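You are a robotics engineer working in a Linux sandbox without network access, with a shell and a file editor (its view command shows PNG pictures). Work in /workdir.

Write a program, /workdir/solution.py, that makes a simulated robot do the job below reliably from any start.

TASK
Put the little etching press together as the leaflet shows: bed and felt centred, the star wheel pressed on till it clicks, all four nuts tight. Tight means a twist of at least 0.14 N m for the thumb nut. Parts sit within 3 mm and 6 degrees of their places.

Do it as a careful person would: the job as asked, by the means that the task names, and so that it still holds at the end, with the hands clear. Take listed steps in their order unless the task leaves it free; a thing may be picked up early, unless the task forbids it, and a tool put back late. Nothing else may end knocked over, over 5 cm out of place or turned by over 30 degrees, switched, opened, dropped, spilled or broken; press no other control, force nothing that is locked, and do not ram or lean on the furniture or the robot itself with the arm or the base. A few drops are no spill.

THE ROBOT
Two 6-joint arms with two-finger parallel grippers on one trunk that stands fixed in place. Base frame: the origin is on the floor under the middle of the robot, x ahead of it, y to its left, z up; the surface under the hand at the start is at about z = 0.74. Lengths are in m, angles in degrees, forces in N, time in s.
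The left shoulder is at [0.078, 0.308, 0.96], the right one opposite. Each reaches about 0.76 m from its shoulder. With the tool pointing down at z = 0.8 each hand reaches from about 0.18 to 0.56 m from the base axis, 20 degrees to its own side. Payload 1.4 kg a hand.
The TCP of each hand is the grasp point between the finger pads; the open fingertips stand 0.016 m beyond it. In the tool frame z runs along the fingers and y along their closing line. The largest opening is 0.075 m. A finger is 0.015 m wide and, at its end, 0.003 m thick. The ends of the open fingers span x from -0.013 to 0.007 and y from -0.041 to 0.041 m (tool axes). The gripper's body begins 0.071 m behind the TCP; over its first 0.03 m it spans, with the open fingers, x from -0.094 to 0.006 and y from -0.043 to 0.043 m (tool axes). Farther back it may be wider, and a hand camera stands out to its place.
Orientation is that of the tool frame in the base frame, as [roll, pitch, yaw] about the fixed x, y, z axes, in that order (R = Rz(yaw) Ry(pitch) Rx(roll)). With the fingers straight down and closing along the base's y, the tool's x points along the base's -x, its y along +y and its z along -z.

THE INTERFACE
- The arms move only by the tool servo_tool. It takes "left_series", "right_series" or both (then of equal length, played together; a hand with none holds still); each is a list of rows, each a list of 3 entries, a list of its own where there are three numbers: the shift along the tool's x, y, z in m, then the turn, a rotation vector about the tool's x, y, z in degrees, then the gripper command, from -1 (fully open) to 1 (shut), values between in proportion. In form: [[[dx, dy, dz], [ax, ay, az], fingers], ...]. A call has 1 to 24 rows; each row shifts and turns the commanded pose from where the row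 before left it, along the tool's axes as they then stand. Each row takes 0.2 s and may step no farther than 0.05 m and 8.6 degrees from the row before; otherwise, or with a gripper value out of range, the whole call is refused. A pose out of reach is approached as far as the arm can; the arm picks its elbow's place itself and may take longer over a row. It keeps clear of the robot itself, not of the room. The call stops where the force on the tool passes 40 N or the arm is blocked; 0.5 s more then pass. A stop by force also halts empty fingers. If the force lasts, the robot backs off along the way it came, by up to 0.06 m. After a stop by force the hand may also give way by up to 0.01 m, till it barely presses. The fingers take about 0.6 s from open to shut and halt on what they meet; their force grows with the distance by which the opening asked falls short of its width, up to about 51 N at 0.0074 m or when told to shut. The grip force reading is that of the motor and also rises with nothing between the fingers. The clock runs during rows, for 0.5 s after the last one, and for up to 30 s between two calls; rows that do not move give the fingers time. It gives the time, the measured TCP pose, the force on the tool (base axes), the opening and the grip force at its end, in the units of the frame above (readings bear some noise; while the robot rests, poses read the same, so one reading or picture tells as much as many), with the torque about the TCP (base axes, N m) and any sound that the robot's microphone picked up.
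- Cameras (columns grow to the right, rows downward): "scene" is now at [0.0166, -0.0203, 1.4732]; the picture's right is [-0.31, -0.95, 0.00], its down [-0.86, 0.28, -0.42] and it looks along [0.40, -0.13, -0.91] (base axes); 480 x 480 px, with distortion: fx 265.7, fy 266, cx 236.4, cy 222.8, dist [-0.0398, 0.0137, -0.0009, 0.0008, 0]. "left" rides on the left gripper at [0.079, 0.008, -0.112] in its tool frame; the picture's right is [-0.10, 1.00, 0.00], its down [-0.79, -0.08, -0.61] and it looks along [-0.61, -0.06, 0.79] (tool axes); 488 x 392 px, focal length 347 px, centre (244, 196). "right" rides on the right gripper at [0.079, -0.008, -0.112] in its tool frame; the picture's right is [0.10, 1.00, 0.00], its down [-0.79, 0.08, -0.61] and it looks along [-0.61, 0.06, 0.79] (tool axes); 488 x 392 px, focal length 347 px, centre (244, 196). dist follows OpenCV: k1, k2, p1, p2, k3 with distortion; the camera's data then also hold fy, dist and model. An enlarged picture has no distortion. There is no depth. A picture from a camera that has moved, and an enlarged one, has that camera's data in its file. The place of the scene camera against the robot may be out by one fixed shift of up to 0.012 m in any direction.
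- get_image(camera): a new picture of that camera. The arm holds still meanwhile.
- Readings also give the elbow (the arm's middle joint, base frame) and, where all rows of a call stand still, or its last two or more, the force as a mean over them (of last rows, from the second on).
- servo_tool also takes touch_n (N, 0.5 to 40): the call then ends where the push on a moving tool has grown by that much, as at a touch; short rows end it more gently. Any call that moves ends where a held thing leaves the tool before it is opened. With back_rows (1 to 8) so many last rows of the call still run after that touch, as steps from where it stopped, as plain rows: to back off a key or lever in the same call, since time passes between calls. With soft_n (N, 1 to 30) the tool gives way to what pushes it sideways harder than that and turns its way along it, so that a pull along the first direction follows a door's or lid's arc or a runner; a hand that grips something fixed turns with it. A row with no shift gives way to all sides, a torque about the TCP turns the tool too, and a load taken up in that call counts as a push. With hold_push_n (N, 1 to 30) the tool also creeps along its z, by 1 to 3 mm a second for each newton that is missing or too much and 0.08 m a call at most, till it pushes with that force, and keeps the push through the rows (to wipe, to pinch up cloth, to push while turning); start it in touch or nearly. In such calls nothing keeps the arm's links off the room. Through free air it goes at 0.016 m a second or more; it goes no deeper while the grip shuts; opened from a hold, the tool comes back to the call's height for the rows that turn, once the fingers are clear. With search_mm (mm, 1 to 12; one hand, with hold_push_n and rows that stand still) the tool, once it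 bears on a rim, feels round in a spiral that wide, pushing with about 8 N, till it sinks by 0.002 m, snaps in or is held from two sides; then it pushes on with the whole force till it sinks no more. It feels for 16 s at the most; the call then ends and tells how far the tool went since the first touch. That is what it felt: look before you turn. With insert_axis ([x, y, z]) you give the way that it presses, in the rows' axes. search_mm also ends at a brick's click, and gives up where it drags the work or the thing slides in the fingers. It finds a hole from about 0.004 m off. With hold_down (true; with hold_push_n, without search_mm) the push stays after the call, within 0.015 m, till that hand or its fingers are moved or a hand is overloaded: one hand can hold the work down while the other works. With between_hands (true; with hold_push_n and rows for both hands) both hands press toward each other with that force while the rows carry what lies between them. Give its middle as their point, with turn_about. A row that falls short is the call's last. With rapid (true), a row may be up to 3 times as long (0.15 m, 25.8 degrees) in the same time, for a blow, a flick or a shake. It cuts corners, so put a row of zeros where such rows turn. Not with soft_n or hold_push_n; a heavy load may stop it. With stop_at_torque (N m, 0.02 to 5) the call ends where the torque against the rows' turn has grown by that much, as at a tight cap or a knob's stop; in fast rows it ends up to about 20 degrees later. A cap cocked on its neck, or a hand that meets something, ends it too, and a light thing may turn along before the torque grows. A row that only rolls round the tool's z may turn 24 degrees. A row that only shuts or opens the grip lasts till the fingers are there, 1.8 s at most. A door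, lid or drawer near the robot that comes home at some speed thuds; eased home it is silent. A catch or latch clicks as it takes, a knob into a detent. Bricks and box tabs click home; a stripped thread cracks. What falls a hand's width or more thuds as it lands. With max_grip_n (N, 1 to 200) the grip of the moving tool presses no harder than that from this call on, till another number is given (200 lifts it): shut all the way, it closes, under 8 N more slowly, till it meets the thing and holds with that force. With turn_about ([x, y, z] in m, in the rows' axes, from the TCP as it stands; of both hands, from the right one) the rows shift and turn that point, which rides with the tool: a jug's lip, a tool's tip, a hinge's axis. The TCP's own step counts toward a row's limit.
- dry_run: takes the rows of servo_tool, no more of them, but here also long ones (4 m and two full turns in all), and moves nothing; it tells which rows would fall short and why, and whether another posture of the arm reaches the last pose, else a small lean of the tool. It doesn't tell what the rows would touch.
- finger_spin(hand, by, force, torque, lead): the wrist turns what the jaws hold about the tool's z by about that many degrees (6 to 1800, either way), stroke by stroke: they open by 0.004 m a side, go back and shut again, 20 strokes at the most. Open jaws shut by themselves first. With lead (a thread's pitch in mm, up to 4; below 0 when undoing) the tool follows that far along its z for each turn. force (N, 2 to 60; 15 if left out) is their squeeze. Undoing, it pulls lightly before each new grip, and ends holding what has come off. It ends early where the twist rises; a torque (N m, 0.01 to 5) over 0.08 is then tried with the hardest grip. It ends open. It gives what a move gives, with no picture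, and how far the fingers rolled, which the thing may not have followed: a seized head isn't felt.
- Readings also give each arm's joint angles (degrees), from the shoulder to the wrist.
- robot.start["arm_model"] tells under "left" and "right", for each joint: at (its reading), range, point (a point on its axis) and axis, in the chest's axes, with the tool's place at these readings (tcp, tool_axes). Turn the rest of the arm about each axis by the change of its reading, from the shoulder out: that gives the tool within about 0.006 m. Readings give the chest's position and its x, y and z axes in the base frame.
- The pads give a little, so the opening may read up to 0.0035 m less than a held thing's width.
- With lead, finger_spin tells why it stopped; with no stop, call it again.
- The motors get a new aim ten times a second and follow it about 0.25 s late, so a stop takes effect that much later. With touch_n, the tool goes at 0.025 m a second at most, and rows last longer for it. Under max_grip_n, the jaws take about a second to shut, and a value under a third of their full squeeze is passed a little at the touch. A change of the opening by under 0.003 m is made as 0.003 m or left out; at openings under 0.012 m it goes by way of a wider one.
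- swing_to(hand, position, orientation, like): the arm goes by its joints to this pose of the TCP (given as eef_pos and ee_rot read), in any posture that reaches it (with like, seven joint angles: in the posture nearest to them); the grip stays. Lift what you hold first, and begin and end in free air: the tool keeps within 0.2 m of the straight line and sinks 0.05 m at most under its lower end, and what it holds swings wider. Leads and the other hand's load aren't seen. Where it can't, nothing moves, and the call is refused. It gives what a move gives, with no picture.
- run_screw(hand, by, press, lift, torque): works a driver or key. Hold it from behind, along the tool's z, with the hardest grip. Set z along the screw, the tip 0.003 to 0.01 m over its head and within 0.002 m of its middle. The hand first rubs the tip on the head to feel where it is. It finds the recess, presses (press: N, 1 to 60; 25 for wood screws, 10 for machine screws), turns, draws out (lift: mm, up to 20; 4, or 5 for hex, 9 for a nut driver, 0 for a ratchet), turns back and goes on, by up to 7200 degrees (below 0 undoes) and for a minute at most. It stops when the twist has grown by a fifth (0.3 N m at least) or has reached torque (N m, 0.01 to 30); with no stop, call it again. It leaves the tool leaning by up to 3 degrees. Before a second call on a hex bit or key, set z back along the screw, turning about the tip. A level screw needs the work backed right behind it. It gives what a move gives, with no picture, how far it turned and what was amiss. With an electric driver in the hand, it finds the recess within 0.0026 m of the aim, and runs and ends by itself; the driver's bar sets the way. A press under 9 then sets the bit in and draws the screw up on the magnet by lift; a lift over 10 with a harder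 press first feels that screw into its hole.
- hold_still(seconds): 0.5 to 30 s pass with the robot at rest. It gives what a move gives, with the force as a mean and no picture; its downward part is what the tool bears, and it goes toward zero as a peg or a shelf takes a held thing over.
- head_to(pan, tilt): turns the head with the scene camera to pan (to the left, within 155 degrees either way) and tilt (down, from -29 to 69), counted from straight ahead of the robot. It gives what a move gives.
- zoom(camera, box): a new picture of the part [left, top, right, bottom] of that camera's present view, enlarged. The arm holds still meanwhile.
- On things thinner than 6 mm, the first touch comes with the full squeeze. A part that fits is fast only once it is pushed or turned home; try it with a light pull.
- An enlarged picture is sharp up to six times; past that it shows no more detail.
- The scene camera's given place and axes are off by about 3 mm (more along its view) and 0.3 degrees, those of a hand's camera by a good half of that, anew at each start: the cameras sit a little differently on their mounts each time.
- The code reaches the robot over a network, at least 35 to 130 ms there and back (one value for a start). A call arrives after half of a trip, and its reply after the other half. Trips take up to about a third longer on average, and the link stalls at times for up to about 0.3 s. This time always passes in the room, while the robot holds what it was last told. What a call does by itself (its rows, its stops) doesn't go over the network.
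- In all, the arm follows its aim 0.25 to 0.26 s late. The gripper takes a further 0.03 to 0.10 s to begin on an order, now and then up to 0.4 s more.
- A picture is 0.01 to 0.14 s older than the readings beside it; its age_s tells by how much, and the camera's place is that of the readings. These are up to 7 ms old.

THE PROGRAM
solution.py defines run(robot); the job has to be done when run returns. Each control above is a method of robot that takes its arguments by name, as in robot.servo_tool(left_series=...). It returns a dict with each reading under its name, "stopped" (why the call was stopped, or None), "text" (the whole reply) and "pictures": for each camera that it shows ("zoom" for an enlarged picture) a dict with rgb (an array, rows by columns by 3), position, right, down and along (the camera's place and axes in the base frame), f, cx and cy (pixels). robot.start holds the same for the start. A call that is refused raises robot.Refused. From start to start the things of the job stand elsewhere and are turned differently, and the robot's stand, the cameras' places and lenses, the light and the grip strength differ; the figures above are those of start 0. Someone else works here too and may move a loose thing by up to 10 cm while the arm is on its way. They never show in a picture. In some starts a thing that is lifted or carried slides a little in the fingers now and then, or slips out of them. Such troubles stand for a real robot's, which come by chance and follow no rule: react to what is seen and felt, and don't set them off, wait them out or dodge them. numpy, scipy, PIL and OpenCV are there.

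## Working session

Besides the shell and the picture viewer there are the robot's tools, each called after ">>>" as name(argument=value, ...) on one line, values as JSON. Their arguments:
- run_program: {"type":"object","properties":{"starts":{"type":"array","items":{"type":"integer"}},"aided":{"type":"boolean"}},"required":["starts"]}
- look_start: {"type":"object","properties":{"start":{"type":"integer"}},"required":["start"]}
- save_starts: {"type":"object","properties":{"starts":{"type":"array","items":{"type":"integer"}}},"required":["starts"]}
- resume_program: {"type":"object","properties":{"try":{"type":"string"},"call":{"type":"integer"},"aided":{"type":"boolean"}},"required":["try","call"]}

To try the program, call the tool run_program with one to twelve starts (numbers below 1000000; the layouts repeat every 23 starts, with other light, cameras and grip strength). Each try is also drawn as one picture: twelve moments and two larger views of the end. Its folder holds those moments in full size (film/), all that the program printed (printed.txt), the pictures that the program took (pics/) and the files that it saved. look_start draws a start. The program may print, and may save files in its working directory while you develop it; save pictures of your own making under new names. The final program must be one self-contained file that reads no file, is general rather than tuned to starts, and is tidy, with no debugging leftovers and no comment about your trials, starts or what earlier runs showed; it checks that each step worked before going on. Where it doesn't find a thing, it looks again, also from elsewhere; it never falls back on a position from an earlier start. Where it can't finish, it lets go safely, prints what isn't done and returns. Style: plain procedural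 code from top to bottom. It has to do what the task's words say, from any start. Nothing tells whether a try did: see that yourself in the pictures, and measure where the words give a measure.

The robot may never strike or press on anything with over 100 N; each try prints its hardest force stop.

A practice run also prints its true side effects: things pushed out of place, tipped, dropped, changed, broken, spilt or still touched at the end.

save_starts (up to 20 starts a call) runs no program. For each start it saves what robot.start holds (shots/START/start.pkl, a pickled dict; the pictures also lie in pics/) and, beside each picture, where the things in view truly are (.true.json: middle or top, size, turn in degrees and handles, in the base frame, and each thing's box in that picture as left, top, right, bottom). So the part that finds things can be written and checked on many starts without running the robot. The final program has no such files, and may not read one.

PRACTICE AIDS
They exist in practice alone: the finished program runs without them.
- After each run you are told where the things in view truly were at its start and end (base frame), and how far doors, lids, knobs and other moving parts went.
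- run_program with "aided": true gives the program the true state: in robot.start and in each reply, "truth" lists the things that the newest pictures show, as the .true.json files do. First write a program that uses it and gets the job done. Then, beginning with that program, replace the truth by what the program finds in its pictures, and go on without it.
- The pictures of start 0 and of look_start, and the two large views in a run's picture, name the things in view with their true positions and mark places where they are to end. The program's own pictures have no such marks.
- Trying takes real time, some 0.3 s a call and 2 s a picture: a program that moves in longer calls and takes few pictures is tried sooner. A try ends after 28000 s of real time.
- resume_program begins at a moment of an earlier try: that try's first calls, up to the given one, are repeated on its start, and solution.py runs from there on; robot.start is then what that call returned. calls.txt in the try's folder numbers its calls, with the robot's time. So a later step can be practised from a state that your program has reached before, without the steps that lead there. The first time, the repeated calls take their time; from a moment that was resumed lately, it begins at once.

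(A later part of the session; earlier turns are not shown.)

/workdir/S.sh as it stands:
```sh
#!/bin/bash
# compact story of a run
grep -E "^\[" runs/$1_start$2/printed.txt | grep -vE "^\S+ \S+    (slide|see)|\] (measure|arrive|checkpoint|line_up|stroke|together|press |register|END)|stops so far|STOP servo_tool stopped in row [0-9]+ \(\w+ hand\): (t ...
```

>>> run_program(starts=[24,26,33,34,39,42])

```text
start 24: the program ran to its end; ended at 4142 s after 2467 calls; force stops 0; side effects: none; picture: runs/038_start24/film.png
truly, at the start (base frame, m): press base middle [0.46, -0.132, 0.817], turned -164.0 degrees; side cheek middle [0.555, 0.22, 0.805], turned -90.0 degrees; pressure block middle [0.418, 0.247, 0.763], turned 62.0 degrees; bridge bar middle [0.475, 0.22, 0.762], turned -90.0 degrees; guide roller middle [0.4, 0.13, 0.756], turned -90.0 degrees; side cheek middle [0.555, 0.11, 0.805], turned -90.0 degrees; pressure block middle [0.379, 0.194, 0.763], turned -86.0 degrees; bridge bar middle [0.475, 0.11, 0.762], turned -90.0 degrees; guide roller middle [0.4, 0.078, 0.756], turned -90.0 degrees; long drive roller middle [0.362, -0.271, 0.764], turned -93.0 degrees; black top roller middle [0.37, -0.334, 0.764], turned -93.0 degrees; press bed middle [0.541, -0.36, 0.762], turned -93.0 degrees; press felt middle [0.457, -0.386, 0.759], turned -93.0 degrees; star wheel middle [0.346, -0.42, 0.765], turned -48.0 degrees; thumb nut middle [0.326, 0.201, 0.756], turned 40.0 degrees; thumb nut middle [0.431, 0.191, 0.756], turned -91.0 degrees
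truly, at the end (base frame, m): press base middle [0.35, -0.057, 0.817], turned -164.0 degrees; side cheek middle [0.339, -0.02, 0.812], turned -164.0 degrees; pressure block middle [0.362, -0.094, 0.862], turned -164.0 degrees; bridge bar middle [0.34, -0.021, 0.881], turned -163.0 degrees; guide roller middle [0.424, -0.034, 0.806], turned -164.0 degrees; side cheek middle [0.361, -0.094, 0.812], turned -164.0 degrees; pressure block middle [0.34, -0.02, 0.862], turned -164.0 degrees; bridge bar middle [0.361, -0.093, 0.881], turned 16.0 degrees; guide roller middle [0.275, -0.079, 0.806], turned -164.0 degrees; long drive roller middle [0.347, -0.047, 0.798], turned -163.0 degrees; black top roller middle [0.35, -0.057, 0.842], turned 17.0 degrees; press bed middle [0.349, -0.056, 0.818], turned 16.0 degrees; press felt middle [0.352, -0.058, 0.825], turned 18.0 degrees; star wheel middle [0.329, 0.013, 0.798], turned 17.0 degrees; thumb nut middle [0.366, -0.013, 0.895], turned 62.0 degrees; thumb nut middle [0.388, -0.085, 0.895], turned 2.0 degrees
 1.2]
[2455 t4113]    slide left miss [-0.1 -0.2  1.3 -0.1 -0.  -0.2] F [ 1.9 -2.3  1.1]
[2456 t4115] stroke 3 - 8 [-0.03 -0.01  0.45] [-3.8  2.4 -0.3] open 22.7 [-0.1 -0.5 -0.4  0.1 -0.3  3.4] h 1.53
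[2459 t4118]    slide left miss [-0.8  0.9  2.6  0.2  0.2  0. ] F [-1.6  1.6 -2. ]
[2459 t4118] checkpoint screw
[2462 t4128]    see scene base True 0.73 n707 s1.9 [-1.1  0.7  2.6 -0.1 -0.1 -0.1] 
[2462 t4128]    see scene cheek True 0.79 n112 s1.9 [ 2.6  0.2 -4.5  0.   0.   0. ] 
[2462 t4128]    see scene cheek True 0.78 n193 s1.9 [ 1.   0.6 -1.5 -0.   0.  -0.1] 
[2462 t4128]    see scene bridge True 0.82 n136 s1.2 [-2.4  0.2  5.1 -1.5  2.6  0.8] 
[2462 t4128]    see scene bridge True 0.72 n115 s3.1 [-0.5  0.4  3.1  0.1  0.5 -0.1] 
[2462 t4128]    see scene felt True 0.85 n156 s1.7 [-0.9 -0.5  1.   0.2 -0.1  0.7] 
[2462 t4128]    see scene drive True 0.69 n43 s1.1 [-5.2  0.5 10.3 -0.  -0.   0. ] 
[2462 t4128]    see scene bed True 0.84 n235 s1.2 [ 1.8  0.1 -3.6  0.3  0.1  0.2] 
[2462 t4128] measure True bed miss [-1.3  1.3  0.5 -0.  -0.9  0.3] in hand  
[2465 t4135]    see right base True 0.71 n463 s3.0 [ 0.8 -2.9  0.1 -0.5 -0.  -0.1] 
[2465 t4135]    see right cheek True 0.72 n206 s1.9 [-0.8  0.4  0.9  0.1  0.2  0.4] 
[2465 t4135]    see right cheek True 0.78 n83 s3.0 [ 0.8  1.8 -2.1  0.  -0.1 -0.5] 
[2465 t4135]    see right bridge True 0.78 n165 s2.0 [-0.1 -0.  -1.1  0.7 -0.9  0.2] 
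[2465 t4135]    see right bridge True 0.84 n91 s1.2 [ 0.2  0.6 -0.7  0.  -0.2  0.1] 
[2465 t4135]    see right felt True 0.84 n166 s1.8 [ 0.4 -1.   1.4 -0.1  0.1 -0.3] 
[2465 t4135]    see right drive True 0.74 n30 s1.9 [-0.1  2.1 -3.4 -0.  -0.  -0. ] 
[2465 t4135]    see right bed True 0.78 n246 s2.9 [-0.1 -0.7  0.1 -0.6  0.  -0.2] 
[2465 t4135] measure True bed miss [-1.5  1.   0.8 -0.4 -0.8  0.4] in hand  
[2467 t4142] centre [[1.5, -1.0, 0.0], [-1.8, 1.3, 0.0]]
[2467 t4142] checkpoint trouble?
The press is put together.
[2467 t4142] checkpoint end
[2467 t4142] END [('cheek', [0.8, -1.5, 0.7]), ('cheek', [0.3, 0.6, 0.3]), ('bed', [-1.5, 1.0, 0.8]), ('bridge', [0.9, -0.1, 1.4]), ('bridge', [0.4, -0.2, 1.3]), ('felt', [2.3, -1.3, 1.6]), ('guide', [-1.0, 0.4, -2.1]), ('guide', [-0.2, 0.2, -1.2]), ('drive', [-0.1, -2.6, 0.1]), ('top', [0.6, -1.4, 0.5]), ('wheel', [0.0, 1.6, -2.3]), ('block', [-0.2, 0.7, 0.7]), ('block', [0.2, 0.4, 0.7]), ('nut', [-0.3, -0.4, -1.5]), ('nut', [0.1, 0.4, -0.5]), ('nut', [-0.2, -0.7, -1.6]), ('nut', [-0.1, 0.2, -1.5])]
[2467 t4142] cpu 411 rss 535

start 26: the program ran to its end; ended at 2118 s after 1287 calls; force stops 0; side effects: none; picture: runs/038_start26/film.png
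truly, at the start (base frame, m): press base middle [0.511, 0.103, 0.817], turned -76.0 degrees; side cheek middle [0.655, 0.42, 0.805], turned -90.0 degrees; pressure block middle [0.507, 0.426, 0.763], turned -23.0 degrees; bridge bar middle [0.575, 0.42, 0.762], turned -90.0 degrees; guide roller middle [0.5, 0.33, 0.756], turned -90.0 degrees; side cheek middle [0.655, 0.31, 0.805], turned -90.0 degrees; pressure block middle [0.36, 0.406, 0.751], turned -105.0 degrees; bridge bar middle [0.575, 0.31, 0.762], turned -90.0 degrees; guide roller middle [0.5, 0.278, 0.756], turned -90.0 degrees; long drive roller middle [0.464, -0.073, 0.764], turned -92.0 degrees; press bed middle [0.646, -0.157, 0.762], turned -92.0 degrees; press felt middle [0.563, -0.185, 0.759], turned -92.0 degrees; star wheel middle [0.452, -0.222, 0.765], turned -47.0 degrees; thumb nut middle [0.484, 0.494, 0.751], turned 176.0 degrees; thumb nut middle [0.38, 0.492, 0.752], turned -126.0 degrees; thumb nut middle [0.466, 0.447, 0.756], turned -1.0 degrees
truly, at the end (base frame, m): press base middle [0.525, 0.11, 0.817], turned -85.0 degrees; side cheek middle [0.486, 0.106, 0.812], turned -85.0 degrees; pressure block middle [0.506, 0.426, 0.763], turned -23.0 degrees; bridge bar middle [0.574, 0.42, 0.762], turned -90.0 degrees; side cheek middle [0.563, 0.113, 0.812], turned -85.0 degrees; pressure block middle [0.36, 0.406, 0.751], turned -105.0 degrees; bridge bar middle [0.574, 0.31, 0.762], turned -90.0 degrees; black top roller middle [0.47, -0.116, 0.764], turned -96.0 degrees; press bed middle [0.522, 0.108, 0.818], turned -85.0 degrees; press felt middle [0.36, -0.308, 0.742], turned -157.0 degrees; star wheel middle [0.45, 0.102, 0.798], turned 96.0 degrees; thumb nut middle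 [0.484, 0.493, 0.75], turned 175.0 degrees; thumb nut middle [0.38, 0.492, 0.752], turned -126.0 degrees; thumb nut middle [0.465, 0.447, 0.756], turned -1.0 degrees; thumb nut middle [0.396, 0.186, 0.747], turned -59.0 degrees; press frame board middle [0.539, 0.365, 0.75], turned -90.0 degrees
169.    0.  -62.] lean 40 
[1263 t2070] checkpoint felt
[1263 t2070] set_aside False felt [ 364. -314.  743.    0.    1.   43.] 
[1266 t2082]    see right felt True 0.87 n131 s1.3 [ 1.2  1.4  0.6 -0.9  0.2 -0.4] 
[1267 t2083]    slide right miss [ 0.8  0.7  0.8  0.1 -0.1 -0.5] F [0.8 0.4 1.4]
[1268 t2084]    slide right miss [-2.4 -0.2  0.2  0.2  0.2 -0.5] F [-2.5  0.9  1. ]
[1269 t2084]    see right felt True 0.86 n115 s0.4 [-0.7  0.5 -0.1 -0.1  0.1 -0.2] 
[1270 t2086]    slide right miss [ 1.   0.2 -0.6 -0.1 -0.2 -0.1] F [ 0.8 -1.   0.1]
[1271 t2087]    slide right miss [ 0.6 -0.4  1.2 -0.1 -0.2  0. ] F [-2.8  0.9  0.7]
[1272 t2088]    slide right miss [-0.4 -0.  -1.1 -0.  -0.1  0.1] F [-1.4  0.2  1.3]
[1274 t2092]    slide right miss [-0.7  0.4  0.8  0.   0.1  0.6] F [ 0.5  0.3 -2.5]
[1274 t2092] draw_nearer True [ 358. -304.  743.   -1.    1.   27.] 
[1274 t2092] checkpoint felt
[1279 t2096] follow_base False [524. 111. 744.  -0.   0. -84.] 
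[1279 t2096]    see scene top True 0.81 n89 s1.2 [ 4.1 -0.8 -7.1  0.   0.  -0. ] 
[1279 t2096] register felt q0.73 [ 355. -303.  755.    0.    0.   24.] 
[1282 t2107]   TEXT servo_tool right hand out of reach, approached as far as the arm can: row 7 (row 7: the arm would meet the robot's body; short by 0.007 m and 0.0 degrees)
[1283 t2108]   TEXT servo_tool right hand out of reach, approached as far as the arm can: row 1 (row 1: the arm would meet the robot's body; short by 0.006 m and 1.0 degrees)
[1284 t2109]   TEXT servo_tool right hand out of reach, approached as far as the arm can: row 1 (row 1: the arm would meet the robot's body; short by 0.005 m and 0.0 degrees)
[1284 t2109] TROUBLE the right arm was held up: fell short ['g', 'grip', 'reach_for', 'travel']
Trouble: the right arm was held up: fell short
[1284 t2109] checkpoint trouble?
[1285 t2111]   TEXT servo_tool right hand out of reach, approached as far as the arm can: row 2 (row 2: the arm would meet the robot's body; short by 0.004 m and 0.0 degrees)
Not done: a felt is not in its place; a top is not in its place; a block is not in its place; a bridge is not in its place; a nut is not in its place; a nut is not tight; a nut is not tight; a nut is not tight; a nut is not tight
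[1287 t2118] checkpoint end
[1287 t2118] END [('cheek', [-0.8, -0.8, 0.3]), ('cheek', [-0.7, -1.8, 0.4]), ('bed', [-1.6, -0.3, 2.3]), ('guide', [-0.9, 0.1, -0.4]), ('guide', [-0.1, 0.5, -0.2]), ('drive', [0.2, 0.1, 0.8]), ('wheel', [0.0, 1.7, -0.2])]
[1287 t2118] cpu 181 rss 500

start 33: the program ran to its end; ended at 4179 s after 2416 calls; force stops 0; side effects: none; picture: runs/038_start33/film.png
truly, at the start (base frame, m): press base middle [0.542, -0.053, 0.817], turned -102.0 degrees; side cheek middle [0.655, 0.27, 0.805], turned -90.0 degrees; pressure block middle [0.505, 0.31, 0.763], turned -103.0 degrees; bridge bar middle [0.549, 0.301, 0.757], turned -113.0 degrees; guide roller middle [0.5, 0.18, 0.756], turned -90.0 degrees; side cheek middle [0.655, 0.16, 0.805], turned -90.0 degrees; pressure block middle [0.515, 0.221, 0.763], turned -2.0 degrees; bridge bar middle [0.575, 0.16, 0.762], turned -90.0 degrees; guide roller middle [0.5, 0.128, 0.756], turned -90.0 degrees; long drive roller middle [0.468, -0.236, 0.764], turned -90.0 degrees; black top roller middle [0.48, -0.298, 0.764], turned -90.0 degrees; press bed middle [0.652, -0.315, 0.762], turned -90.0 degrees; press felt middle [0.57, -0.345, 0.759], turned -90.0 degrees; star wheel middle [0.46, -0.385, 0.765], turned -45.0 degrees; thumb nut middle [0.402, 0.33, 0.756], turned -66.0 degrees; thumb nut middle [0.453, 0.226, 0.756], turned 177.0 degrees
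truly, at the end (base frame, m): press base middle [0.425, -0.049, 0.817], turned -108.0 degrees; side cheek middle [0.461, -0.06, 0.812], turned -107.0 degrees; pressure block middle [0.461, -0.06, 0.862], turned 73.0 degrees; bridge bar middle [0.388, -0.037, 0.881], turned -108.0 degrees; guide roller middle [0.4, -0.123, 0.806], turned -108.0 degrees; side cheek middle [0.388, -0.037, 0.812], turned -108.0 degrees; pressure block middle [0.388, -0.036, 0.862], turned -108.0 degrees; bridge bar middle [0.461, -0.06, 0.881], turned -108.0 degrees; guide roller middle [0.45, 0.025, 0.806], turned -108.0 degrees; long drive roller middle [0.414, -0.045, 0.798], turned -108.0 degrees; black top roller middle [0.424, -0.049, 0.843], turned -108.0 degrees; press bed middle [0.427, -0.05, 0.818], turned 73.0 degrees; press felt middle [0.425, -0.049, 0.825], turned -109.0 degrees; star wheel middle [0.355, -0.026, 0.798], turned 72.0 degrees; thumb nut middle [0.38, -0.064, 0.895], turned -33.0 degrees; thumb nut middle [0.469, -0.034, 0.895], turned 159.0 degrees
 [ 0.04 -0.03  0.35] [-2.1 -2.7  0.4] open 22.5 [ 1.3  3.1  0.2  0.8 -0.2  3.2] h 1.38
[2405 t4151] stroke 3 - 31.0 [-0.02  0.04  0.32] [4.1 2.8 2.8] open 22.9 [ 1.8  3.5  1.   0.7 -0.5  3.1] h 1.38
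[2408 t4155]    slide right miss [-1.7 -1.6  1.4 -0.5  0.5 -0. ] F [-0.8 -1.2 -1.8]
[2408 t4155] checkpoint screw
[2411 t4163]    see scene base True 0.74 n599 s1.0 [-2.6 -1.1  3.1 -0.1  0.1 -0.2] 
[2411 t4163]    see scene cheek True 0.78 n103 s1.8 [-0.   0.8  0.9  0.   0.   0.2] 
[2411 t4163]    see scene cheek True 0.80 n212 s2.2 [-0.2  1.   0.9  0.   0.  -0.2] 
[2411 t4163]    see scene bridge True 0.82 n132 s2.4 [ 0.8 -0.4 -0.7  0.6 -0.3 -0.4] 
[2411 t4163]    see scene bridge True 0.83 n127 s1.2 [ 3.6 -0.2 -4.3  1.  -0.7  2. ] 
[2411 t4163]    see scene felt True 0.77 n210 s0.9 [-0.7  0.2  2.  -0.1 -0.3 -0.2] 
[2411 t4163]    see scene drive True 0.71 n25 s1.1 [ 4.3 -0.  -7.1  0.   0.  -0. ] 
[2411 t4163]    see scene bed True 0.80 n244 s1.2 [-0.8  0.4  1.7  0.2  0.3  0. ] 
[2411 t4163] measure True bed miss [-0.4 -2.3  0.6  0.6  0.2 -0.9] in hand  
[2414 t4171]    see right base True 0.80 n102 s1.7 [ 0.5 -3.4  0.3 -0.2  0.1 -0.1] 
[2414 t4171]    see right cheek True 0.81 n129 s2.2 [ 0.2  1.9 -1.5 -0.2  0.2  0.2] 
[2414 t4171]    see right cheek True 0.81 n110 s2.1 [ 0.3  0.2  0.4 -0.2 -0.1 -0.1] 
[2414 t4171]    see right bridge True 0.83 n100 s2.4 [-0.4 -1.1  0.6  0.2 -0.1 -0.3] 
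[2414 t4171]    see right bridge True 0.81 n80 s2.7 [ 0.3 -0.8  0.5 -2.6  0.9 -1.3] 
[2414 t4171]    see right felt True 0.84 n176 s0.7 [-0.2  0.1  0.2  0.1  0.1  0.1] 
[2414 t4171]    see right drive False 0.74 n17 s2.9 [ 0.9  1.1 -2.9  0.   0.   0.1] 
[2414 t4171]    see right bed True 0.82 n114 s0.9 [-0.   0.6 -0.7  0.1 -0.1  0. ] 
[2414 t4171] measure True bed miss [-0.3 -2.1  0.5  0.5  0.1 -0.9] in hand  
[2416 t4179] centre [[0.3, 2.1, 0.0], [0.6, 0.0, 0.0]]
[2416 t4179] checkpoint trouble?
The press is put together.
[2416 t4179] checkpoint end
[2416 t4179] END [('cheek', [0.1, -0.9, 0.0]), ('cheek', [-0.7, 0.3, -0.1]), ('bed', [-0.3, -2.1, 0.5]), ('bridge', [0.1, 0.3, 0.3]), ('bridge', [-0.1, 0.7, 0.7]), ('felt', [-0.6, -0.0, 1.5]), ('guide', [0.9, 1.0, -0.8]), ('guide', [-0.1, 0.1, -0.7]), ('drive', [0.2, 0.9, -0.3]), ('top', [0.3, 0.9, 0.1]), ('wheel', [0.3, 1.2, 0.9]), ('block', [-0.3, -0.0, 0.1]), ('block', [-0.4, 0.3, -0.4]), ('nut', [-0.8, 0.1, -1.6]), ('nut', [-1.1, 0.1, -1.2]), ('nut', [-0.5, 0.2, -1.3]), ('nut', [-0.9, 0.2, -1.3])]
[2416 t4179] cpu 338 rss 650

start 34: the program ran to its end; ended at 3229 s after 1815 calls; force stops 0; side effects: none; picture: runs/038_start34/film.png
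truly, at the start (base frame, m): press base middle [0.552, 0.045, 0.817], turned 74.0 degrees; side cheek middle [0.655, 0.37, 0.805], turned -90.0 degrees; pressure block middle [0.495, 0.4, 0.763], turned -90.0 degrees; bridge bar middle [0.568, 0.359, 0.757], turned -150.0 degrees; guide roller middle [0.5, 0.28, 0.756], turned -90.0 degrees; side cheek middle [0.655, 0.26, 0.805], turned -90.0 degrees; pressure block middle [0.51, 0.318, 0.763], turned 17.0 degrees; bridge bar middle [0.575, 0.26, 0.762], turned -90.0 degrees; guide roller middle [0.5, 0.228, 0.756], turned -90.0 degrees; long drive roller middle [0.468, -0.134, 0.764], turned -90.0 degrees; black top roller middle [0.48, -0.196, 0.764], turned -90.0 degrees; press bed middle [0.652, -0.215, 0.762], turned -90.0 degrees; press felt middle [0.57, -0.245, 0.759], turned -90.0 degrees; star wheel middle [0.473, -0.292, 0.765], turned -5.0 degrees; thumb nut middle [0.381, 0.41, 0.749], turned 162.0 degrees; thumb nut middle [0.397, 0.344, 0.756], turned 154.0 degrees
truly, at the end (base frame, m): press base middle [0.455, 0.101, 0.817], turned 16.0 degrees; side cheek middle [0.465, 0.064, 0.812], turned -164.0 degrees; pressure block middle [0.445, 0.138, 0.862], turned -165.0 degrees; bridge bar middle [0.466, 0.064, 0.881], turned 15.0 degrees; guide roller middle [0.53, 0.122, 0.806], turned -164.0 degrees; side cheek middle [0.445, 0.138, 0.812], turned -164.0 degrees; pressure block middle [0.465, 0.064, 0.862], turned 16.0 degrees; bridge bar middle [0.445, 0.138, 0.881], turned 15.0 degrees; guide roller middle [0.379, 0.08, 0.806], turned -164.0 degrees; long drive roller middle [0.458, 0.091, 0.798], turned 16.0 degrees; black top roller middle [0.454, 0.102, 0.842], turned 15.0 degrees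; press bed middle [0.454, 0.099, 0.818], turned -165.0 degrees; press felt middle [0.453, 0.102, 0.825], turned -166.0 degrees; star wheel middle [0.475, 0.031, 0.798], turned -164.0 degrees; thumb nut middle [0.438, 0.057, 0.895], turned 60.0 degrees; thumb nut middle [0.492, 0.072, 0.895], turned 121.0 degrees
1805 t3201]    see scene bridge False 0.00 n0  
[1805 t3201]    see scene felt False 0.00 n0  
[1805 t3201]    see scene drive False 0.00 n0  
[1805 t3201]    see scene bed False 0.00 n0  
[1805 t3201] measure True bed miss [-0.9  1.1  0.1 -0.2  0.4 -0.6] in hand  
[1807 t3204]    slide left miss [-0.6  0.8  2.9  0.2  0.2  0.1] F [ 0.1 -0.4 -1.8]
[1810 t3214]    see scene base True 0.77 n476 s3.1 [-2.   0.2  2.   0.   0.1  0.3] 
[1810 t3214]    see scene cheek True 0.78 n153 s3.3 [-6.3 -0.8  9.  -0.   0.2 -0.4] 
[1810 t3214]    see scene cheek True 0.73 n225 s2.4 [-9.8 -2.6 15.6  0.1  0.2 -0.1] 
[1810 t3214]    see scene bridge True 0.85 n104 s2.0 [-0.3 -0.1 -0.3 -0.6 -0.1 -0.5] 
[1810 t3214]    see scene bridge True 0.84 n103 s1.1 [-3.4 -0.9  4.6  0.1 -0.  -0. ] 
[1810 t3214]    see scene felt True 0.85 n192 s1.7 [ 2.2  0.5 -3.8 -0.   0.  -0.8] 
[1810 t3214]    see scene drive True 0.77 n25 s1.4 [-1.5  0.1  3.1 -0.  -0.   0.1] 
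[1810 t3214]    see scene bed True 0.84 n265 s3.0 [-0.3 -0.7 -2.7 -0.2 -0.  -1.3] 
[1810 t3214] measure True bed miss [ 1.   1.5  0.2 -0.1  0.3  0.5] in hand  
[1813 t3221]    see left base True 0.73 n213 s2.2 [-0.3  0.4  1.  -0.1  0.1  0.2] 
[1813 t3221]    see left cheek True 0.81 n134 s2.0 [ 1.7  0.1 -2.4  0.   0.1  0.1] 
[1813 t3221]    see left cheek True 0.81 n118 s2.3 [ 0.5  0.6 -1.  -0.1 -0.  -0.2] 
[1813 t3221]    see left bridge True 0.80 n119 s1.8 [ 0.8  0.  -0.9  0.6  0.2  0.2] 
[1813 t3221]    see left bridge True 0.82 n116 s1.3 [-0.1  0.  -0.4  0.  -0.1 -0. ] 
[1813 t3221]    see left felt True 0.85 n190 s1.5 [ 0.1  0.2 -0.8  0.1 -0.2  0.1] 
[1813 t3221]    see left drive False 0.00 n0  
[1813 t3221]    see left bed True 0.83 n137 s0.8 [ 0.3 -0.  -0.9 -0.  -0.1 -0. ] 
[1813 t3221] measure True bed miss [ 1.2  1.5  0.1 -0.1  0.4  0.5] in hand  
[1815 t3229] centre [[-1.2, -1.5, 0.0], [-2.1, 1.5, 0.0]]
[1815 t3229] checkpoint trouble?
The press is put together.
[1815 t3229] checkpoint end
[1815 t3229] END [('cheek', [-0.3, 0.7, 0.1]), ('cheek', [-0.5, -0.5, 0.5]), ('bed', [1.2, 1.5, 0.1]), ('bridge', [-0.5, -0.3, 0.7]), ('bridge', [-1.0, -0.5, 1.3]), ('felt', [1.9, -1.5, 0.2]), ('guide', [-0.3, 0.4, 0.7]), ('guide', [1.1, -1.7, -0.6]), ('drive', [-0.2, -1.5, 1.1]), ('top', [-0.3, -0.9, -0.0]), ('wheel', [0.4, 0.5, -0.9]), ('block', [-0.2, 0.4, 0.8]), ('block', [0.2, -0.1, -0.2]), ('nut', [0.4, -0.1, -1.4]), ('nut', [0.1, -0.1, -2.0]), ('nut', [0.2, -0.2, -1.2]), ('nut', [-0.1, -0.1, -1.2])]
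[1815 t3229] cpu 243 rss 536

start 39: the program ran to its end; ended at 1015 s after 584 calls; force stops 0; side effects: none; picture: runs/038_start39/film.png
truly, at the start (base frame, m): press base middle [0.548, 0.049, 0.817], turned 7.0 degrees; side cheek middle [0.705, 0.32, 0.805], turned -90.0 degrees; bridge bar middle [0.606, 0.331, 0.758], turned -85.0 degrees; guide roller middle [0.55, 0.23, 0.756], turned -90.0 degrees; side cheek middle [0.705, 0.21, 0.805], turned -90.0 degrees; pressure block middle [0.513, 0.28, 0.763], turned -79.0 degrees; bridge bar middle [0.625, 0.21, 0.762], turned -90.0 degrees; guide roller middle [0.55, 0.178, 0.756], turned -90.0 degrees; long drive roller middle [0.522, -0.181, 0.764], turned -91.0 degrees; black top roller middle [0.532, -0.243, 0.764], turned -91.0 degrees; press bed middle [0.704, -0.264, 0.762], turned -91.0 degrees; press felt middle [0.621, -0.292, 0.759], turned -91.0 degrees; star wheel middle [0.495, -0.342, 0.765], turned -101.0 degrees; thumb nut middle [0.426, 0.339, 0.752], turned -84.0 degrees; thumb nut middle [0.468, 0.294, 0.756], turned -90.0 degrees; thumb nut middle [0.431, 0.224, 0.749], turned 11.0 degrees
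truly, at the end (base frame, m): press base middle [0.502, 0.03, 0.817], turned 9.0 degrees; side cheek middle [0.496, 0.069, 0.812], turned -171.0 degrees; pressure block middle [0.563, 0.341, 0.763], turned -99.0 degrees; bridge bar middle [0.605, 0.331, 0.758], turned -85.0 degrees; guide roller middle [0.425, 0.017, 0.806], turned -171.0 degrees; side cheek middle [0.508, -0.008, 0.812], turned -171.0 degrees; pressure block middle [0.512, 0.28, 0.763], turned -79.0 degrees; bridge bar middle [0.629, 0.207, 0.762], turned -90.0 degrees; guide roller middle [0.579, 0.043, 0.806], turned -171.0 degrees; long drive roller middle [0.504, 0.02, 0.798], turned 8.0 degrees; black top roller middle [0.532, -0.243, 0.764], turned -91.0 degrees; press bed middle [0.69, -0.262, 0.762], turned -115.0 degrees; press felt middle [0.485, -0.506, 0.742], turned -120.0 degrees; star wheel middle [0.512, -0.042, 0.798], turned -172.0 degrees; thumb nut middle [0.426, 0.339, 0.752], turned -84.0 degrees; thumb nut middle [0.467, 0.293, 0.756], turned -90.0 degrees
eError: zero-size array to reduction operation minimum which has no identity
Trouble: zero-size array to reduction operation minimum which has no identity
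[582 t1007] checkpoint trouble?
[584 t1015] EXCEPTION
Traceback (most recent call last):
  File "solution.py", line 3219, in g
    t0=time.process_time();r=f(*a,**k)
                             ~^^^^^^^^
  File "solution.py", line 2315, in set_aside
    for pick in detour_picks(part, places, onward)[:16]:
                ~~~~~~~~~~~~^^^^^^^^^^^^^^^^^^^^^^
  File "solution.py", line 2148, in detour_picks
    after = (tables + onward[some, None]).min(1) + options.costs[index]
            ~~~~~~~~~~~~~~~~~~~~~~~~~~~~~~~~~^^^
ValueError: zero-size array to reduction operation minimum which has no identity
Trouble: zero-size array to reduction operation minimum which has no identity
[584 t1015] checkpoint trouble?
[584 t1015] EXCEPTION
Traceback (most recent call last):
  File "solution.py", line 3219, in g
    t0=time.process_time();r=f(*a,**k)
                             ~^^^^^^^^
  File "solution.py", line 2315, in set_aside
    for pick in detour_picks(part, places, onward)[:16]:
                ~~~~~~~~~~~~^^^^^^^^^^^^^^^^^^^^^^
  File "solution.py", line 2148, in detour_picks
    after = (tables + onward[some, None]).min(1) + options.costs[index]
            ~~~~~~~~~~~~~~~~~~~~~~~~~~~~~~~~~^^^
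ValueError: zero-size array to reduction operation minimum which has no identity
Trouble: zero-size array to reduction operation minimum which has no identity
[584 t1015] checkpoint trouble?
Not done: a bed is not in its place; a felt is not in its place; a top is not in its place; a block is not in its place; a bridge is not in its place; a nut is not in its place; a nut is not tight; a nut is not tight; a nut is not tight; a nut is not tight
[584 t1015] checkpoint end
[584 t1015] END [('cheek', [-0.8, 1.5, 0.7]), ('cheek', [-0.6, 0.7, 0.4]), ('guide', [-0.9, -0.3, 0.3]), ('guide', [0.5, 0.1, -0.8]), ('drive', [-1.0, -1.9, 2.5]), ('wheel', [0.6, 1.2, -1.3])]
[584 t1015] cpu 120 rss 500

start 42: the program ran to its end; ended at 1341 s after 793 calls; force stops 1, the hardest at 40 N; side effects: none; picture: runs/038_start42/film.png
truly, at the start (base frame, m): press base middle [0.513, 0.097, 0.817], turned -103.0 degrees; side cheek middle [0.655, 0.42, 0.805], turned -90.0 degrees; pressure block middle [0.524, 0.472, 0.763], turned 38.0 degrees; bridge bar middle [0.575, 0.42, 0.762], turned -90.0 degrees; guide roller middle [0.5, 0.33, 0.756], turned -90.0 degrees; side cheek middle [0.655, 0.31, 0.805], turned -90.0 degrees; pressure block middle [0.47, 0.411, 0.763], turned 118.0 degrees; bridge bar middle [0.575, 0.31, 0.762], turned -90.0 degrees; guide roller middle [0.5, 0.278, 0.756], turned -90.0 degrees; long drive roller middle [0.451, -0.076, 0.764], turned -89.0 degrees; black top roller middle [0.463, -0.137, 0.764], turned -89.0 degrees; press bed middle [0.636, -0.153, 0.762], turned -89.0 degrees; press felt middle [0.554, -0.184, 0.759], turned -89.0 degrees; star wheel middle [0.434, -0.242, 0.765], turned 26.0 degrees; thumb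 nut middle [0.446, 0.467, 0.756], turned -85.0 degrees; thumb nut middle [0.395, 0.393, 0.756], turned -120.0 degrees
truly, at the end (base frame, m): press base middle [0.482, 0.105, 0.817], turned -106.0 degrees; side cheek middle [0.444, 0.115, 0.812], turned -106.0 degrees; pressure block middle [0.524, 0.472, 0.763], turned 38.0 degrees; bridge bar middle [0.575, 0.42, 0.762], turned -90.0 degrees; guide roller middle [0.461, 0.03, 0.806], turned -106.0 degrees; side cheek middle [0.519, 0.094, 0.812], turned -106.0 degrees; pressure block middle [0.47, 0.411, 0.763], turned 118.0 degrees; bridge bar middle [0.575, 0.31, 0.762], turned -90.0 degrees; long drive roller middle [0.472, 0.108, 0.798], turned -106.0 degrees; black top roller middle [0.463, -0.137, 0.764], turned -89.0 degrees; press bed middle [0.483, 0.106, 0.818], turned -106.0 degrees; press felt middle [0.45, -0.468, 0.742], turned 178.0 degrees; star wheel middle [0.412, 0.125, 0.798], turned -106.0 degrees; thumb nut middle [0.446, 0.467, 0.756], turned -85.0 degrees; thumb nut middle [0.395, 0.393, 0.756], turned -120.0 degrees; thumb nut middle [0.415, 0.284, 0.756], turned 7.0 degrees
rive [-0.2 -0.8 -0.6 -0.4  0.2 -0.2] 
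[781 t1320]   TEXT servo_tool stops so far: 1, the hardest at 40 N
[781 t1320]    slide right miss [ 1.1 -0.1  1.2 -0.5 -0.2 -0.1] F [-4.   2.   2.9]
[782 t1323]   TEXT servo_tool stops so far: 1, the hardest at 40 N
[782 t1323] grip felt right True cost 53.6 open 53.8 hold [ -1.  -0.  15. 180.   0.   0.] lean 2 
[783 t1325]   TEXT servo_tool stops so far: 1, the hardest at 40 N
[783 t1325]    slide right miss [ 1.  -1.4  5.1 -0.1 -0.2 -0.1] F [ 0.7 -0.7 -1.6]
[784 t1325]    see right felt True 0.86 n185 s1.5 [ 1.2  1.6 -0.4 -0.1  0.1 -0.1] 
[785 t1326]   TEXT servo_tool stops so far: 1, the hardest at 40 N
[786 t1326]    see right felt True 0.86 n186 s0.5 [ 0.1  0.  -0.4 -0.  -0.  -0. ] 
[787 t1328]   TEXT servo_tool stops so far: 1, the hardest at 40 N
[787 t1328]    slide right miss [-1.1  0.1 -3.4  0.2  0.1  0.1] F [-2.1  1.   1.6]
[788 t1330]   TEXT servo_tool stops so far: 1, the hardest at 40 N
[788 t1330]    slide right miss [ 0.9  1.4 -3.1 -0.  -0.2 -0.1] F [-4.3  3.2  6.3]
[789 t1331]   TEXT servo_tool stops so far: 1, the hardest at 40 N
[790 t1333]   TEXT servo_tool stops so far: 1, the hardest at 40 N
[791 t1334]   TEXT servo_tool stops so far: 1, the hardest at 40 N
[791 t1334]    slide right miss [-0.3 -0.   5.4 -0.1 -0.2  0. ] F [-0.1  0.3 -1.2]
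[792 t1334]    see right felt True 0.87 n201 s1.6 [-0.1 -0.5 -3.2 -0.6  1.3 -0. ] 
[792 t1334] put_down [ 470. -453.  739.   -2.   -1. -179.] 
[792 t1334] set_aside True felt [ 469. -455.  740.   -2.   -1. -179.] 
[792 t1334] checkpoint felt
[792 t1334] set_aside False felt [ 469. -455.  740.   -2.   -1. -179.] 
[792 t1334] draw_nearer False [ 469. -455.  740.   -2.   -1. -179.] 
[792 t1334] set_aside False felt [ 469. -455.  740.   -2.   -1. -179.] 
[792 t1334] TROUBLE no way to take the felt ['advance', 'advance', 'fetch', 'get_at']
Trouble: no way to take the felt
[792 t1334] checkpoint trouble?
[793 t1341]   TEXT servo_tool stops so far: 1, the hardest at 40 N
Not done: a felt is not in its place; a top is not in its place; a block is not in its place; a bridge is not in its place; a nut is not in its place; a nut is not tight; a nut is not tight; a nut is not tight; a nut is not tight
[793 t1341] checkpoint end
[793 t1341] END [('cheek', [-0.4, 0.3, -0.1]), ('cheek', [-0.3, -0.8, 0.2]), ('bed', [0.6, -1.6, -0.2]), ('guide', [-0.9, 0.4, -1.0]), ('guide', [0.0, 0.7, -0.3]), ('drive', [0.2, -1.6, 0.4]), ('wheel', [1.6, -0.4, 0.5])]
[793 t1341] cpu 154 rss 599
```

```bash
cd /workdir; W=150 ./S.sh 038 42 | tail -75
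```

```text
[520 t906] set_aside True wheel [ 469. -500. 740. -1. 1. 0.] 
[530 t924] grip wheel right True cost 10.3 open 20.4 hold [ -1. -1. 34. -151. -63. -41.] lean 29 
[546 t950] lower True drop 0.0 miss [2. 2.2 1. 0.3 0. 0.9] 
[562 t976] hold_down True F [-9.41 0.33 18.53] 
[577 t1000] release 0 [('wheel', ([ 1.6, -0.8, 0.8, 1.5, 0. , 2.7]))] 
[577 t1000] set_aside False bed [ 643. -130. 762. -0. 0. 93.] 
[589 t1024] draw_nearer True [ 625. -127. 758. 1. 2. 78.] 
[595 t1032] follow_base False [ 479. 121. 744. -0. 0. -103.] 
[595 t1032] set_aside False bed [ 635. -131. 758. 0. 0. 80.] 
[607 t1053] draw_nearer True [ 622. -126. 754. -0. 0. 65.] 
[613 t1061] follow_base False [ 479. 121. 744. -0. 0. -103.] 
[613 t1061] set_aside False bed [ 627. -125. 758. 0. 0. 70.] 
[613 t1061] draw_nearer False [ 627. -125. 758. 0. 0. 70.] 
[613 t1061] set_aside False bed [ 627. -125. 758. 0. 0. 70.] 
[624 t1082] grip felt right True cost 59.8 open 53.8 hold [ -61. 0. 15. -0. -180. -0.] lean 1 
[634 t1096] put_down [ 468. -476. 742. 0. 0. 0.] 
[634 t1096] set_aside True felt [ 468. -477. 740. -1. 1. -0.] 
[644 t1114] grip bed right True cost 12.7 open 55.2 hold [-65. 0. 12. 0. 140. -0.] lean 40 
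[660 t1137] lower True drop 0.0 miss [ 2.3 -2. 0.2 -0.3 -0.3 0.1] 
[669 t1146] release 0 [('bed', ([ 0.6, -1.6, -0.2, 0. , -0.2, -0.1]))] 
[669 t1146] set_aside False felt [ 468. -477. 740. -1. 1. -0.] 
[669 t1146] draw_nearer False [ 468. -477. 740. -1. 1. -0.] 
[669 t1146] set_aside False felt [ 468. -477. 740. -1. 1. -0.] 
[669 t1146] TROUBLE no way to take the felt 
[676 t1159] follow_base False [ 479. 122. 744. -0. 0. -103.] 
[676 t1159] set_aside False felt [ 465. -473. 749. 3. -2. 178.] 
[676 t1159] draw_nearer False [ 465. -473. 749. 3. -2. 178.] 
[685 t1178] grip felt right True cost 53.6 open 53.8 hold [ -1. -0. 15. 180. 0. 0.] lean 1 
[695 t1189] put_down [ 468. -478. 738. 2. 1. 180.] 
[695 t1189] set_aside True felt [ 468. -478. 740. 2. 1. 179.] 
[695 t1189] set_aside False felt [ 468. -478. 740. 2. 1. 179.] 
[695 t1189] draw_nearer False [ 468. -478. 740. 2. 1. 179.] 
[695 t1189] set_aside False felt [ 468. -478. 740. 2. 1. 179.] 
[695 t1189] TROUBLE no way to take the felt 
[700 t1195] follow_base False [ 479. 122. 744. -0. 0. -103.] 
[700 t1195] set_aside False felt [ 464. -473. 750. 2. 2. -2.] 
[700 t1195] draw_nearer False [ 464. -473. 750. 2. 2. -2.] 
[709 t1214] grip felt right True cost 53.6 open 53.5 hold [ 1. 0. 15. 0. 180. 0.] lean 1 
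[719 t1225] put_down [ 468. -464. 742. 0. 0. 0.] 
[719 t1225] set_aside True felt [ 469. -464. 740. -1. 1. 0.] 
[719 t1225] set_aside False felt [ 469. -464. 740. -1. 1. 0.] 
[719 t1225] draw_nearer False [ 469. -464. 740. -1. 1. 0.] 
[719 t1225] set_aside False felt [ 469. -464. 740. -1. 1. 0.] 
[719 t1225] TROUBLE no way to take the felt 
[724 t1231] follow_base False [ 478. 122. 744. -0. 0. -103.] 
[724 t1231] set_aside False felt [ 466. -460. 749. 4. -2. 178.] 
[724 t1231] draw_nearer False [ 466. -460. 749. 4. -2. 178.] 
[733 t1250] grip felt right True cost 53.6 open 53.5 hold [ -1. -0. 15. 180. 0. 0.] lean 1 
[743 t1261] put_down [ 468. -452. 742. 0. 0. 180.] 
[743 t1261] set_aside True felt [ 469. -452. 740. -2. -1. -180.] 
[743 t1261] set_aside False felt [ 469. -452. 740. -2. -1. -180.] 
[743 t1261] draw_nearer False [ 469. -452. 740. -2. -1. -180.] 
[743 t1261] set_aside False felt [ 469. -452. 740. -2. -1. -180.] 
[743 t1261] TROUBLE no way to take the felt 
[748 t1267] follow_base False [ 478. 122. 744. -0. 0. -103.] 
[748 t1267] set_aside False felt [ 466. -447. 750. 4. -3. 178.] 
[748 t1267] draw_nearer False [ 466. -447. 750. 4. -3. 178.] 
[758 t1287] grip felt right True cost 53.6 open 53.8 hold [ -1. -0. 15. 180. 0. 0.] lean 1 
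[768 t1298] put_down [ 469. -452. 739. -2. -1. -180.] 
[768 t1298] set_aside True felt [ 470. -453. 740. -2. -1. -180.] 
[768 t1298] set_aside False felt [ 470. -453. 740. -2. -1. -180.] 
[768 t1298] draw_nearer False [ 470. -453. 740. -2. -1. -180.] 
[768 t1298] set_aside False felt [ 470. -453. 740. -2. -1. -180.] 
[768 t1298] TROUBLE no way to take the felt 
[773 t1304] follow_base False [ 478. 122. 744. -0. 0. -103.] 
[773 t1304] set_aside False felt [ 466. -448. 750. 4. -3. 179.] 
[773 t1304] draw_nearer False [ 466. -448. 750. 4. -3. 179.] 
[782 t1323] grip felt right True cost 53.6 open 53.8 hold [ -1. -0. 15. 180. 0. 0.] lean 2 
[792 t1334] put_down [ 470. -453. 739. -2. -1. -179.] 
[792 t1334] set_aside True felt [ 469. -455. 740. -2. -1. -179.] 
[792 t1334] set_aside False felt [ 469. -455. 740. -2. -1. -179.] 
[792 t1334] draw_nearer False [ 469. -455. 740. -2. -1. -179.] 
[792 t1334] set_aside False felt [ 469. -455. 740. -2. -1. -179.] 
[792 t1334] TROUBLE no way to take the felt 
[793 t1341] cpu 154 rss 599
```

```bash
cd /workdir; W=150 ./S.sh 038 26 | awk '/grip wheel/{n=1} n' | head -70; echo ======; W=150 ./S.sh 038 39 | awk '/grip wheel/{n=1} n' | head -40
```

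```text
[205 t381] grip wheel right True cost 11.4 open 20.4 hold [ -2. -2. 36. -144. -60. -53.] lean 40 
[220 t405] lower False drop 0.0 miss [-1.1 12. 1.7 1. 0. -0.5] 
[242 t442] lower True drop 0.0 miss [-0.2 0.3 0.2 0.2 0. -0.3] 
[258 t471] hold_down True F [-3.47 8.36 15.26] 
[261 t476] TEXT heard: snap
[274 t499] release 0 [('wheel', ([ 0.1, 1.4, -0.3, 0.2, 0. , -0.5]))] 
[274 t499] set_aside False bed [ 647. -157. 762. -0. 0. 88.] 
[286 t522] draw_nearer True [ 635. -150. 756. 0. 1. 73.] 
[292 t530] follow_base False [524. 111. 744. -0. 0. -85.] 
[292 t530] set_aside False bed [ 638. -154. 758. 0. 0. 76.] 
[304 t552] draw_nearer True [ 624. -143. 757. 0. 1. 61.] 
[310 t560] follow_base False [524. 111. 744. -0. 0. -85.] 
[310 t560] set_aside False bed [ 627. -147. 758. -0. 0. 64.] 
[310 t560] draw_nearer False [ 627. -147. 758. -0. 0. 64.] 
[310 t560] set_aside False bed [ 627. -147. 758. -0. 0. 64.] 
[320 t580] grip felt right True cost 59.4 open 53.6 hold [ -55. 0. 15. -0. -180. -0.] lean 0 
[330 t591] put_down [ 545. -180. 757. -0. 0. 68.] 
[330 t591] set_aside True felt [ 549. -179. 755. 0. 1. 67.] 
[330 t591] set_aside False bed [ 627. -147. 758. -0. 0. 64.] 
[330 t591] draw_nearer False [ 627. -147. 758. -0. 0. 64.] 
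[330 t591] set_aside False bed [ 627. -147. 758. -0. 0. 64.] 
[339 t603] grip felt right True cost 57.9 open 53.6 hold [ -61. 0. 15. -0. -180. -0.] lean 1 
[349 t619] put_down [ 432. -476. 742. 0. 0. 60.] 
[349 t619] set_aside True felt [ 431. -476. 742. -0. 1. 60.] 
[358 t636] grip bed right True cost 22.1 open 55.5 hold [-99. 0. 10. 0. 130. -0.] lean 49 
[380 t668] lower True drop 2.0 miss [ 1.2 -3.9 -1.6 0.1 0.4 0.4] 
[408 t707] TROUBLE the bed does not sit right 
[419 t728] grip bed left True cost 4.5 open 55.5 hold [ 57. 0. 12. -0. -170. -0.] lean 9 
[434 t750] lower True drop 0.0 miss [-1.6 1.6 -0.5 0.4 1. -0.2] 
[447 t764] release 0 [('bed', ([-1.6, -0.3, 2.3, 1.3, -0. , 0.3]))] 
[447 t764] set_aside False felt [ 429. -476. 742. -0. 1. 60.] 
[461 t792] draw_nearer True [ 425. -469. 737. -3. -0. 45.] 
[466 t796] follow_base False [524. 112. 744. -0. 0. -84.] 
[466 t796] set_aside False felt [ 421. -467. 746. 0. 0. 53.] 
[466 t796] draw_nearer False [ 421. -467. 746. 0. 0. 53.] 
[475 t814] grip felt right True cost 54.4 open 53.6 hold [ 1. 0. 15. 0. 180. 0.] lean 1 
[485 t826] put_down [ 432. -464. 742. 0. 0. 60.] 
[485 t826] set_aside True felt [ 429. -464. 743. -1. 1. 60.] 
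[485 t826] set_aside False felt [ 429. -464. 743. -1. 1. 60.] 
[485 t826] draw_nearer False [ 429. -464. 743. -1. 1. 60.] 
[494 t840] grip felt right True cost 59.5 open 53.6 hold [ -61. 0. 15. -0. -180. -0.] lean 1 
[503 t850] put_down [ 428. -463. 742. -0. 1. 61.] 
[503 t850] set_aside True felt [ 426. -462. 742. -0. 1. 61.] 
[503 t850] set_aside False felt [ 426. -462. 742. -0. 1. 61.] 
[514 t869] draw_nearer True [ 422. -455. 737. -4. -1. 46.] 
[519 t873] follow_base False [524. 112. 744. -0. 0. -84.] 
[519 t873] set_aside False felt [ 417. -453. 746. 0. 0. 54.] 
[519 t873] draw_nearer False [ 417. -453. 746. 0. 0. 54.] 
[528 t890] grip felt right True cost 54.4 open 53.6 hold [ 1. 0. 15. 0. 180. 0.] lean 1 
[537 t900] put_down [ 417. -456. 742. -0. 1. 55.] 
[537 t900] set_aside True felt [ 414. -455. 743. -1. 1. 55.] 
[537 t900] set_aside False felt [ 414. -455. 743. -1. 1. 55.] 
[537 t900] draw_nearer False [ 414. -455. 743. -1. 1. 55.] 
[546 t914] grip felt right True cost 58.8 open 54.0 hold [ -61. 0. 15. -0. -180. -0.] lean 1 
[555 t924] put_down [ 411. -452. 742. -0. 1. 55.] 
[555 t924] set_aside True felt [ 408. -452. 743. -0. 1. 55.] 
[555 t924] set_aside False felt [ 408. -452. 743. -0. 1. 55.] 
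[566 t943] draw_nearer True [ 405. -444. 737. -4. -1. 40.] 
[571 t947] follow_base False [524. 112. 744. -0. 0. -84.] 
[571 t947] set_aside False felt [ 400. -443. 746. 0. 0. 49.] 
[571 t947] draw_nearer False [ 400. -443. 746. 0. 0. 49.] 
[580 t964] grip felt right True cost 54.4 open 53.6 hold [ 1. 0. 15. 0. 180. 0.] lean 1 
[590 t976] put_down [ 528. -416. 742. 0. 0. 90.] 
[590 t976] set_aside True felt [ 526. -416. 742. -0. 1. 90.] 
[590 t976] set_aside False felt [ 526. -416. 742. -0. 1. 90.] 
[601 t996] draw_nearer True [ 515. -411. 742. -1. 1. 75.] 
[606 t1002] follow_base False [524. 112. 744. -0. 0. -84.] 
[606 t1002] set_aside False felt [ 509. -412. 746. -1. 0. 83.] 
[606 t1002] draw_nearer False [ 509. -412. 746. -1. 0. 83.] 
[615 t1019] grip felt right True cost 54.6 open 53.3 hold [ 1. 0. 15. 0. 180. 0.] lean 1 
======
[351 t615] grip wheel right True cost 7.8 open 20.6 hold [ 5. 5. 31. 144. 60. -53.] lean 41 
[368 t643] lower False drop 0.0 miss [-0. 12.3 0.5 0.4 0. 1. ] 
[389 t693] STOP stopped in row 10 (right hand): it sank and bears again, or is held from two sides
[389 t693] TEXT the right tool went since the first touch: [-0.0024, 0.0095, 0.0066]
[389 t693] push_in stopped in row 10 (right hand): it sank and bears again, or (8,) F [ 2.1 -7.39 -0.78] T [0.11 0.08 0.09] miss [ 1.1 2.6 -4.4 3.4 0.
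[392 t694] lower True drop 0.0 miss [ 0.5 1. -1. 0.7 0. 0.2] 
[406 t720] hold_down True F [-7.68 2.65 18.95] 
[411 t726] TEXT heard: snap
[428 t765] release 0 [('wheel', ([ 0.6, 1.3, -1.3, -0.6, 0. , 0.1]))] 
[428 t765] set_aside False bed [ 706. -269. 761. -0. -1. 88.] 
[440 t786] draw_nearer True [ 692. -269. 761. -0. 0. 73.] 
[445 t794] follow_base False [506. 30. 744. 0. 0. 7.] 
[445 t794] set_aside False bed [ 700. -271. 758. 0. 0. 76.] 
[445 t794] draw_nearer False [ 700. -271. 758. 0. 0. 76.] 
[445 t794] set_aside False bed [ 700. -271. 758. 0. 0. 76.] 
[445 t794] set_aside False felt [ 622. -297. 759. -1. 1. 86.] 
[445 t794] TROUBLE no way to take the bed 
[448 t794] follow_base False [506. 30. 744. 0. 0. 7.] 
[448 t794] set_aside False bed [ 700. -271. 758. 0. 0. 76.] 
[448 t794] draw_nearer False [ 700. -271. 758. 0. 0. 76.] 
[448 t794] set_aside False bed [ 700. -271. 758. 0. 0. 76.] 
[448 t794] set_aside False felt [ 622. -297. 759. -1. 1. 86.] 
[448 t794] TROUBLE no way to take the bed 
[451 t794] follow_base False [506. 30. 744. 0. 0. 7.] 
[451 t794] set_aside False bed [ 700. -271. 758. 0. 0. 76.] 
[451 t794] draw_nearer False [ 700. -271. 758. 0. 0. 76.] 
[451 t794] set_aside False bed [ 700. -271. 758. 0. 0. 76.] 
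[451 t794] set_aside False felt [ 622. -297. 759. -1. 1. 86.] 
[451 t794] TROUBLE no way to take the bed 
[454 t794] follow_base False [506. 30. 744. 0. 0. 7.] 
[454 t794] set_aside False bed [ 691. -268. 763. -7. -6. 76.] 
[466 t819] draw_nearer True [ 678. -265. 759. -6. -6. 62.] 
[471 t827] follow_base False [506. 30. 744. 0. 0. 7.] 
[471 t827] set_aside False bed [ 666. -258. 780. 26. -48. -112.] 
[471 t827] draw_nearer False [ 666. -258. 780. 26. -48. -112.] 
[471 t827] set_aside False bed [ 666. -258. 780. 26. -48. -112.] 
[483 t852] grip felt right True cost 63.0 open 53.4 hold [ -63. 0. 15. -180. 0. 0.] lean 1 
[493 t865] put_down [ 604. -293. 759. 0. -0. 71.] 
[493 t865] set_aside True felt [ 608. -293. 755. -1. 1. 68.] 
[493 t865] set_aside False bed [ 666. -257. 780. 26. -48. -112.] 
```

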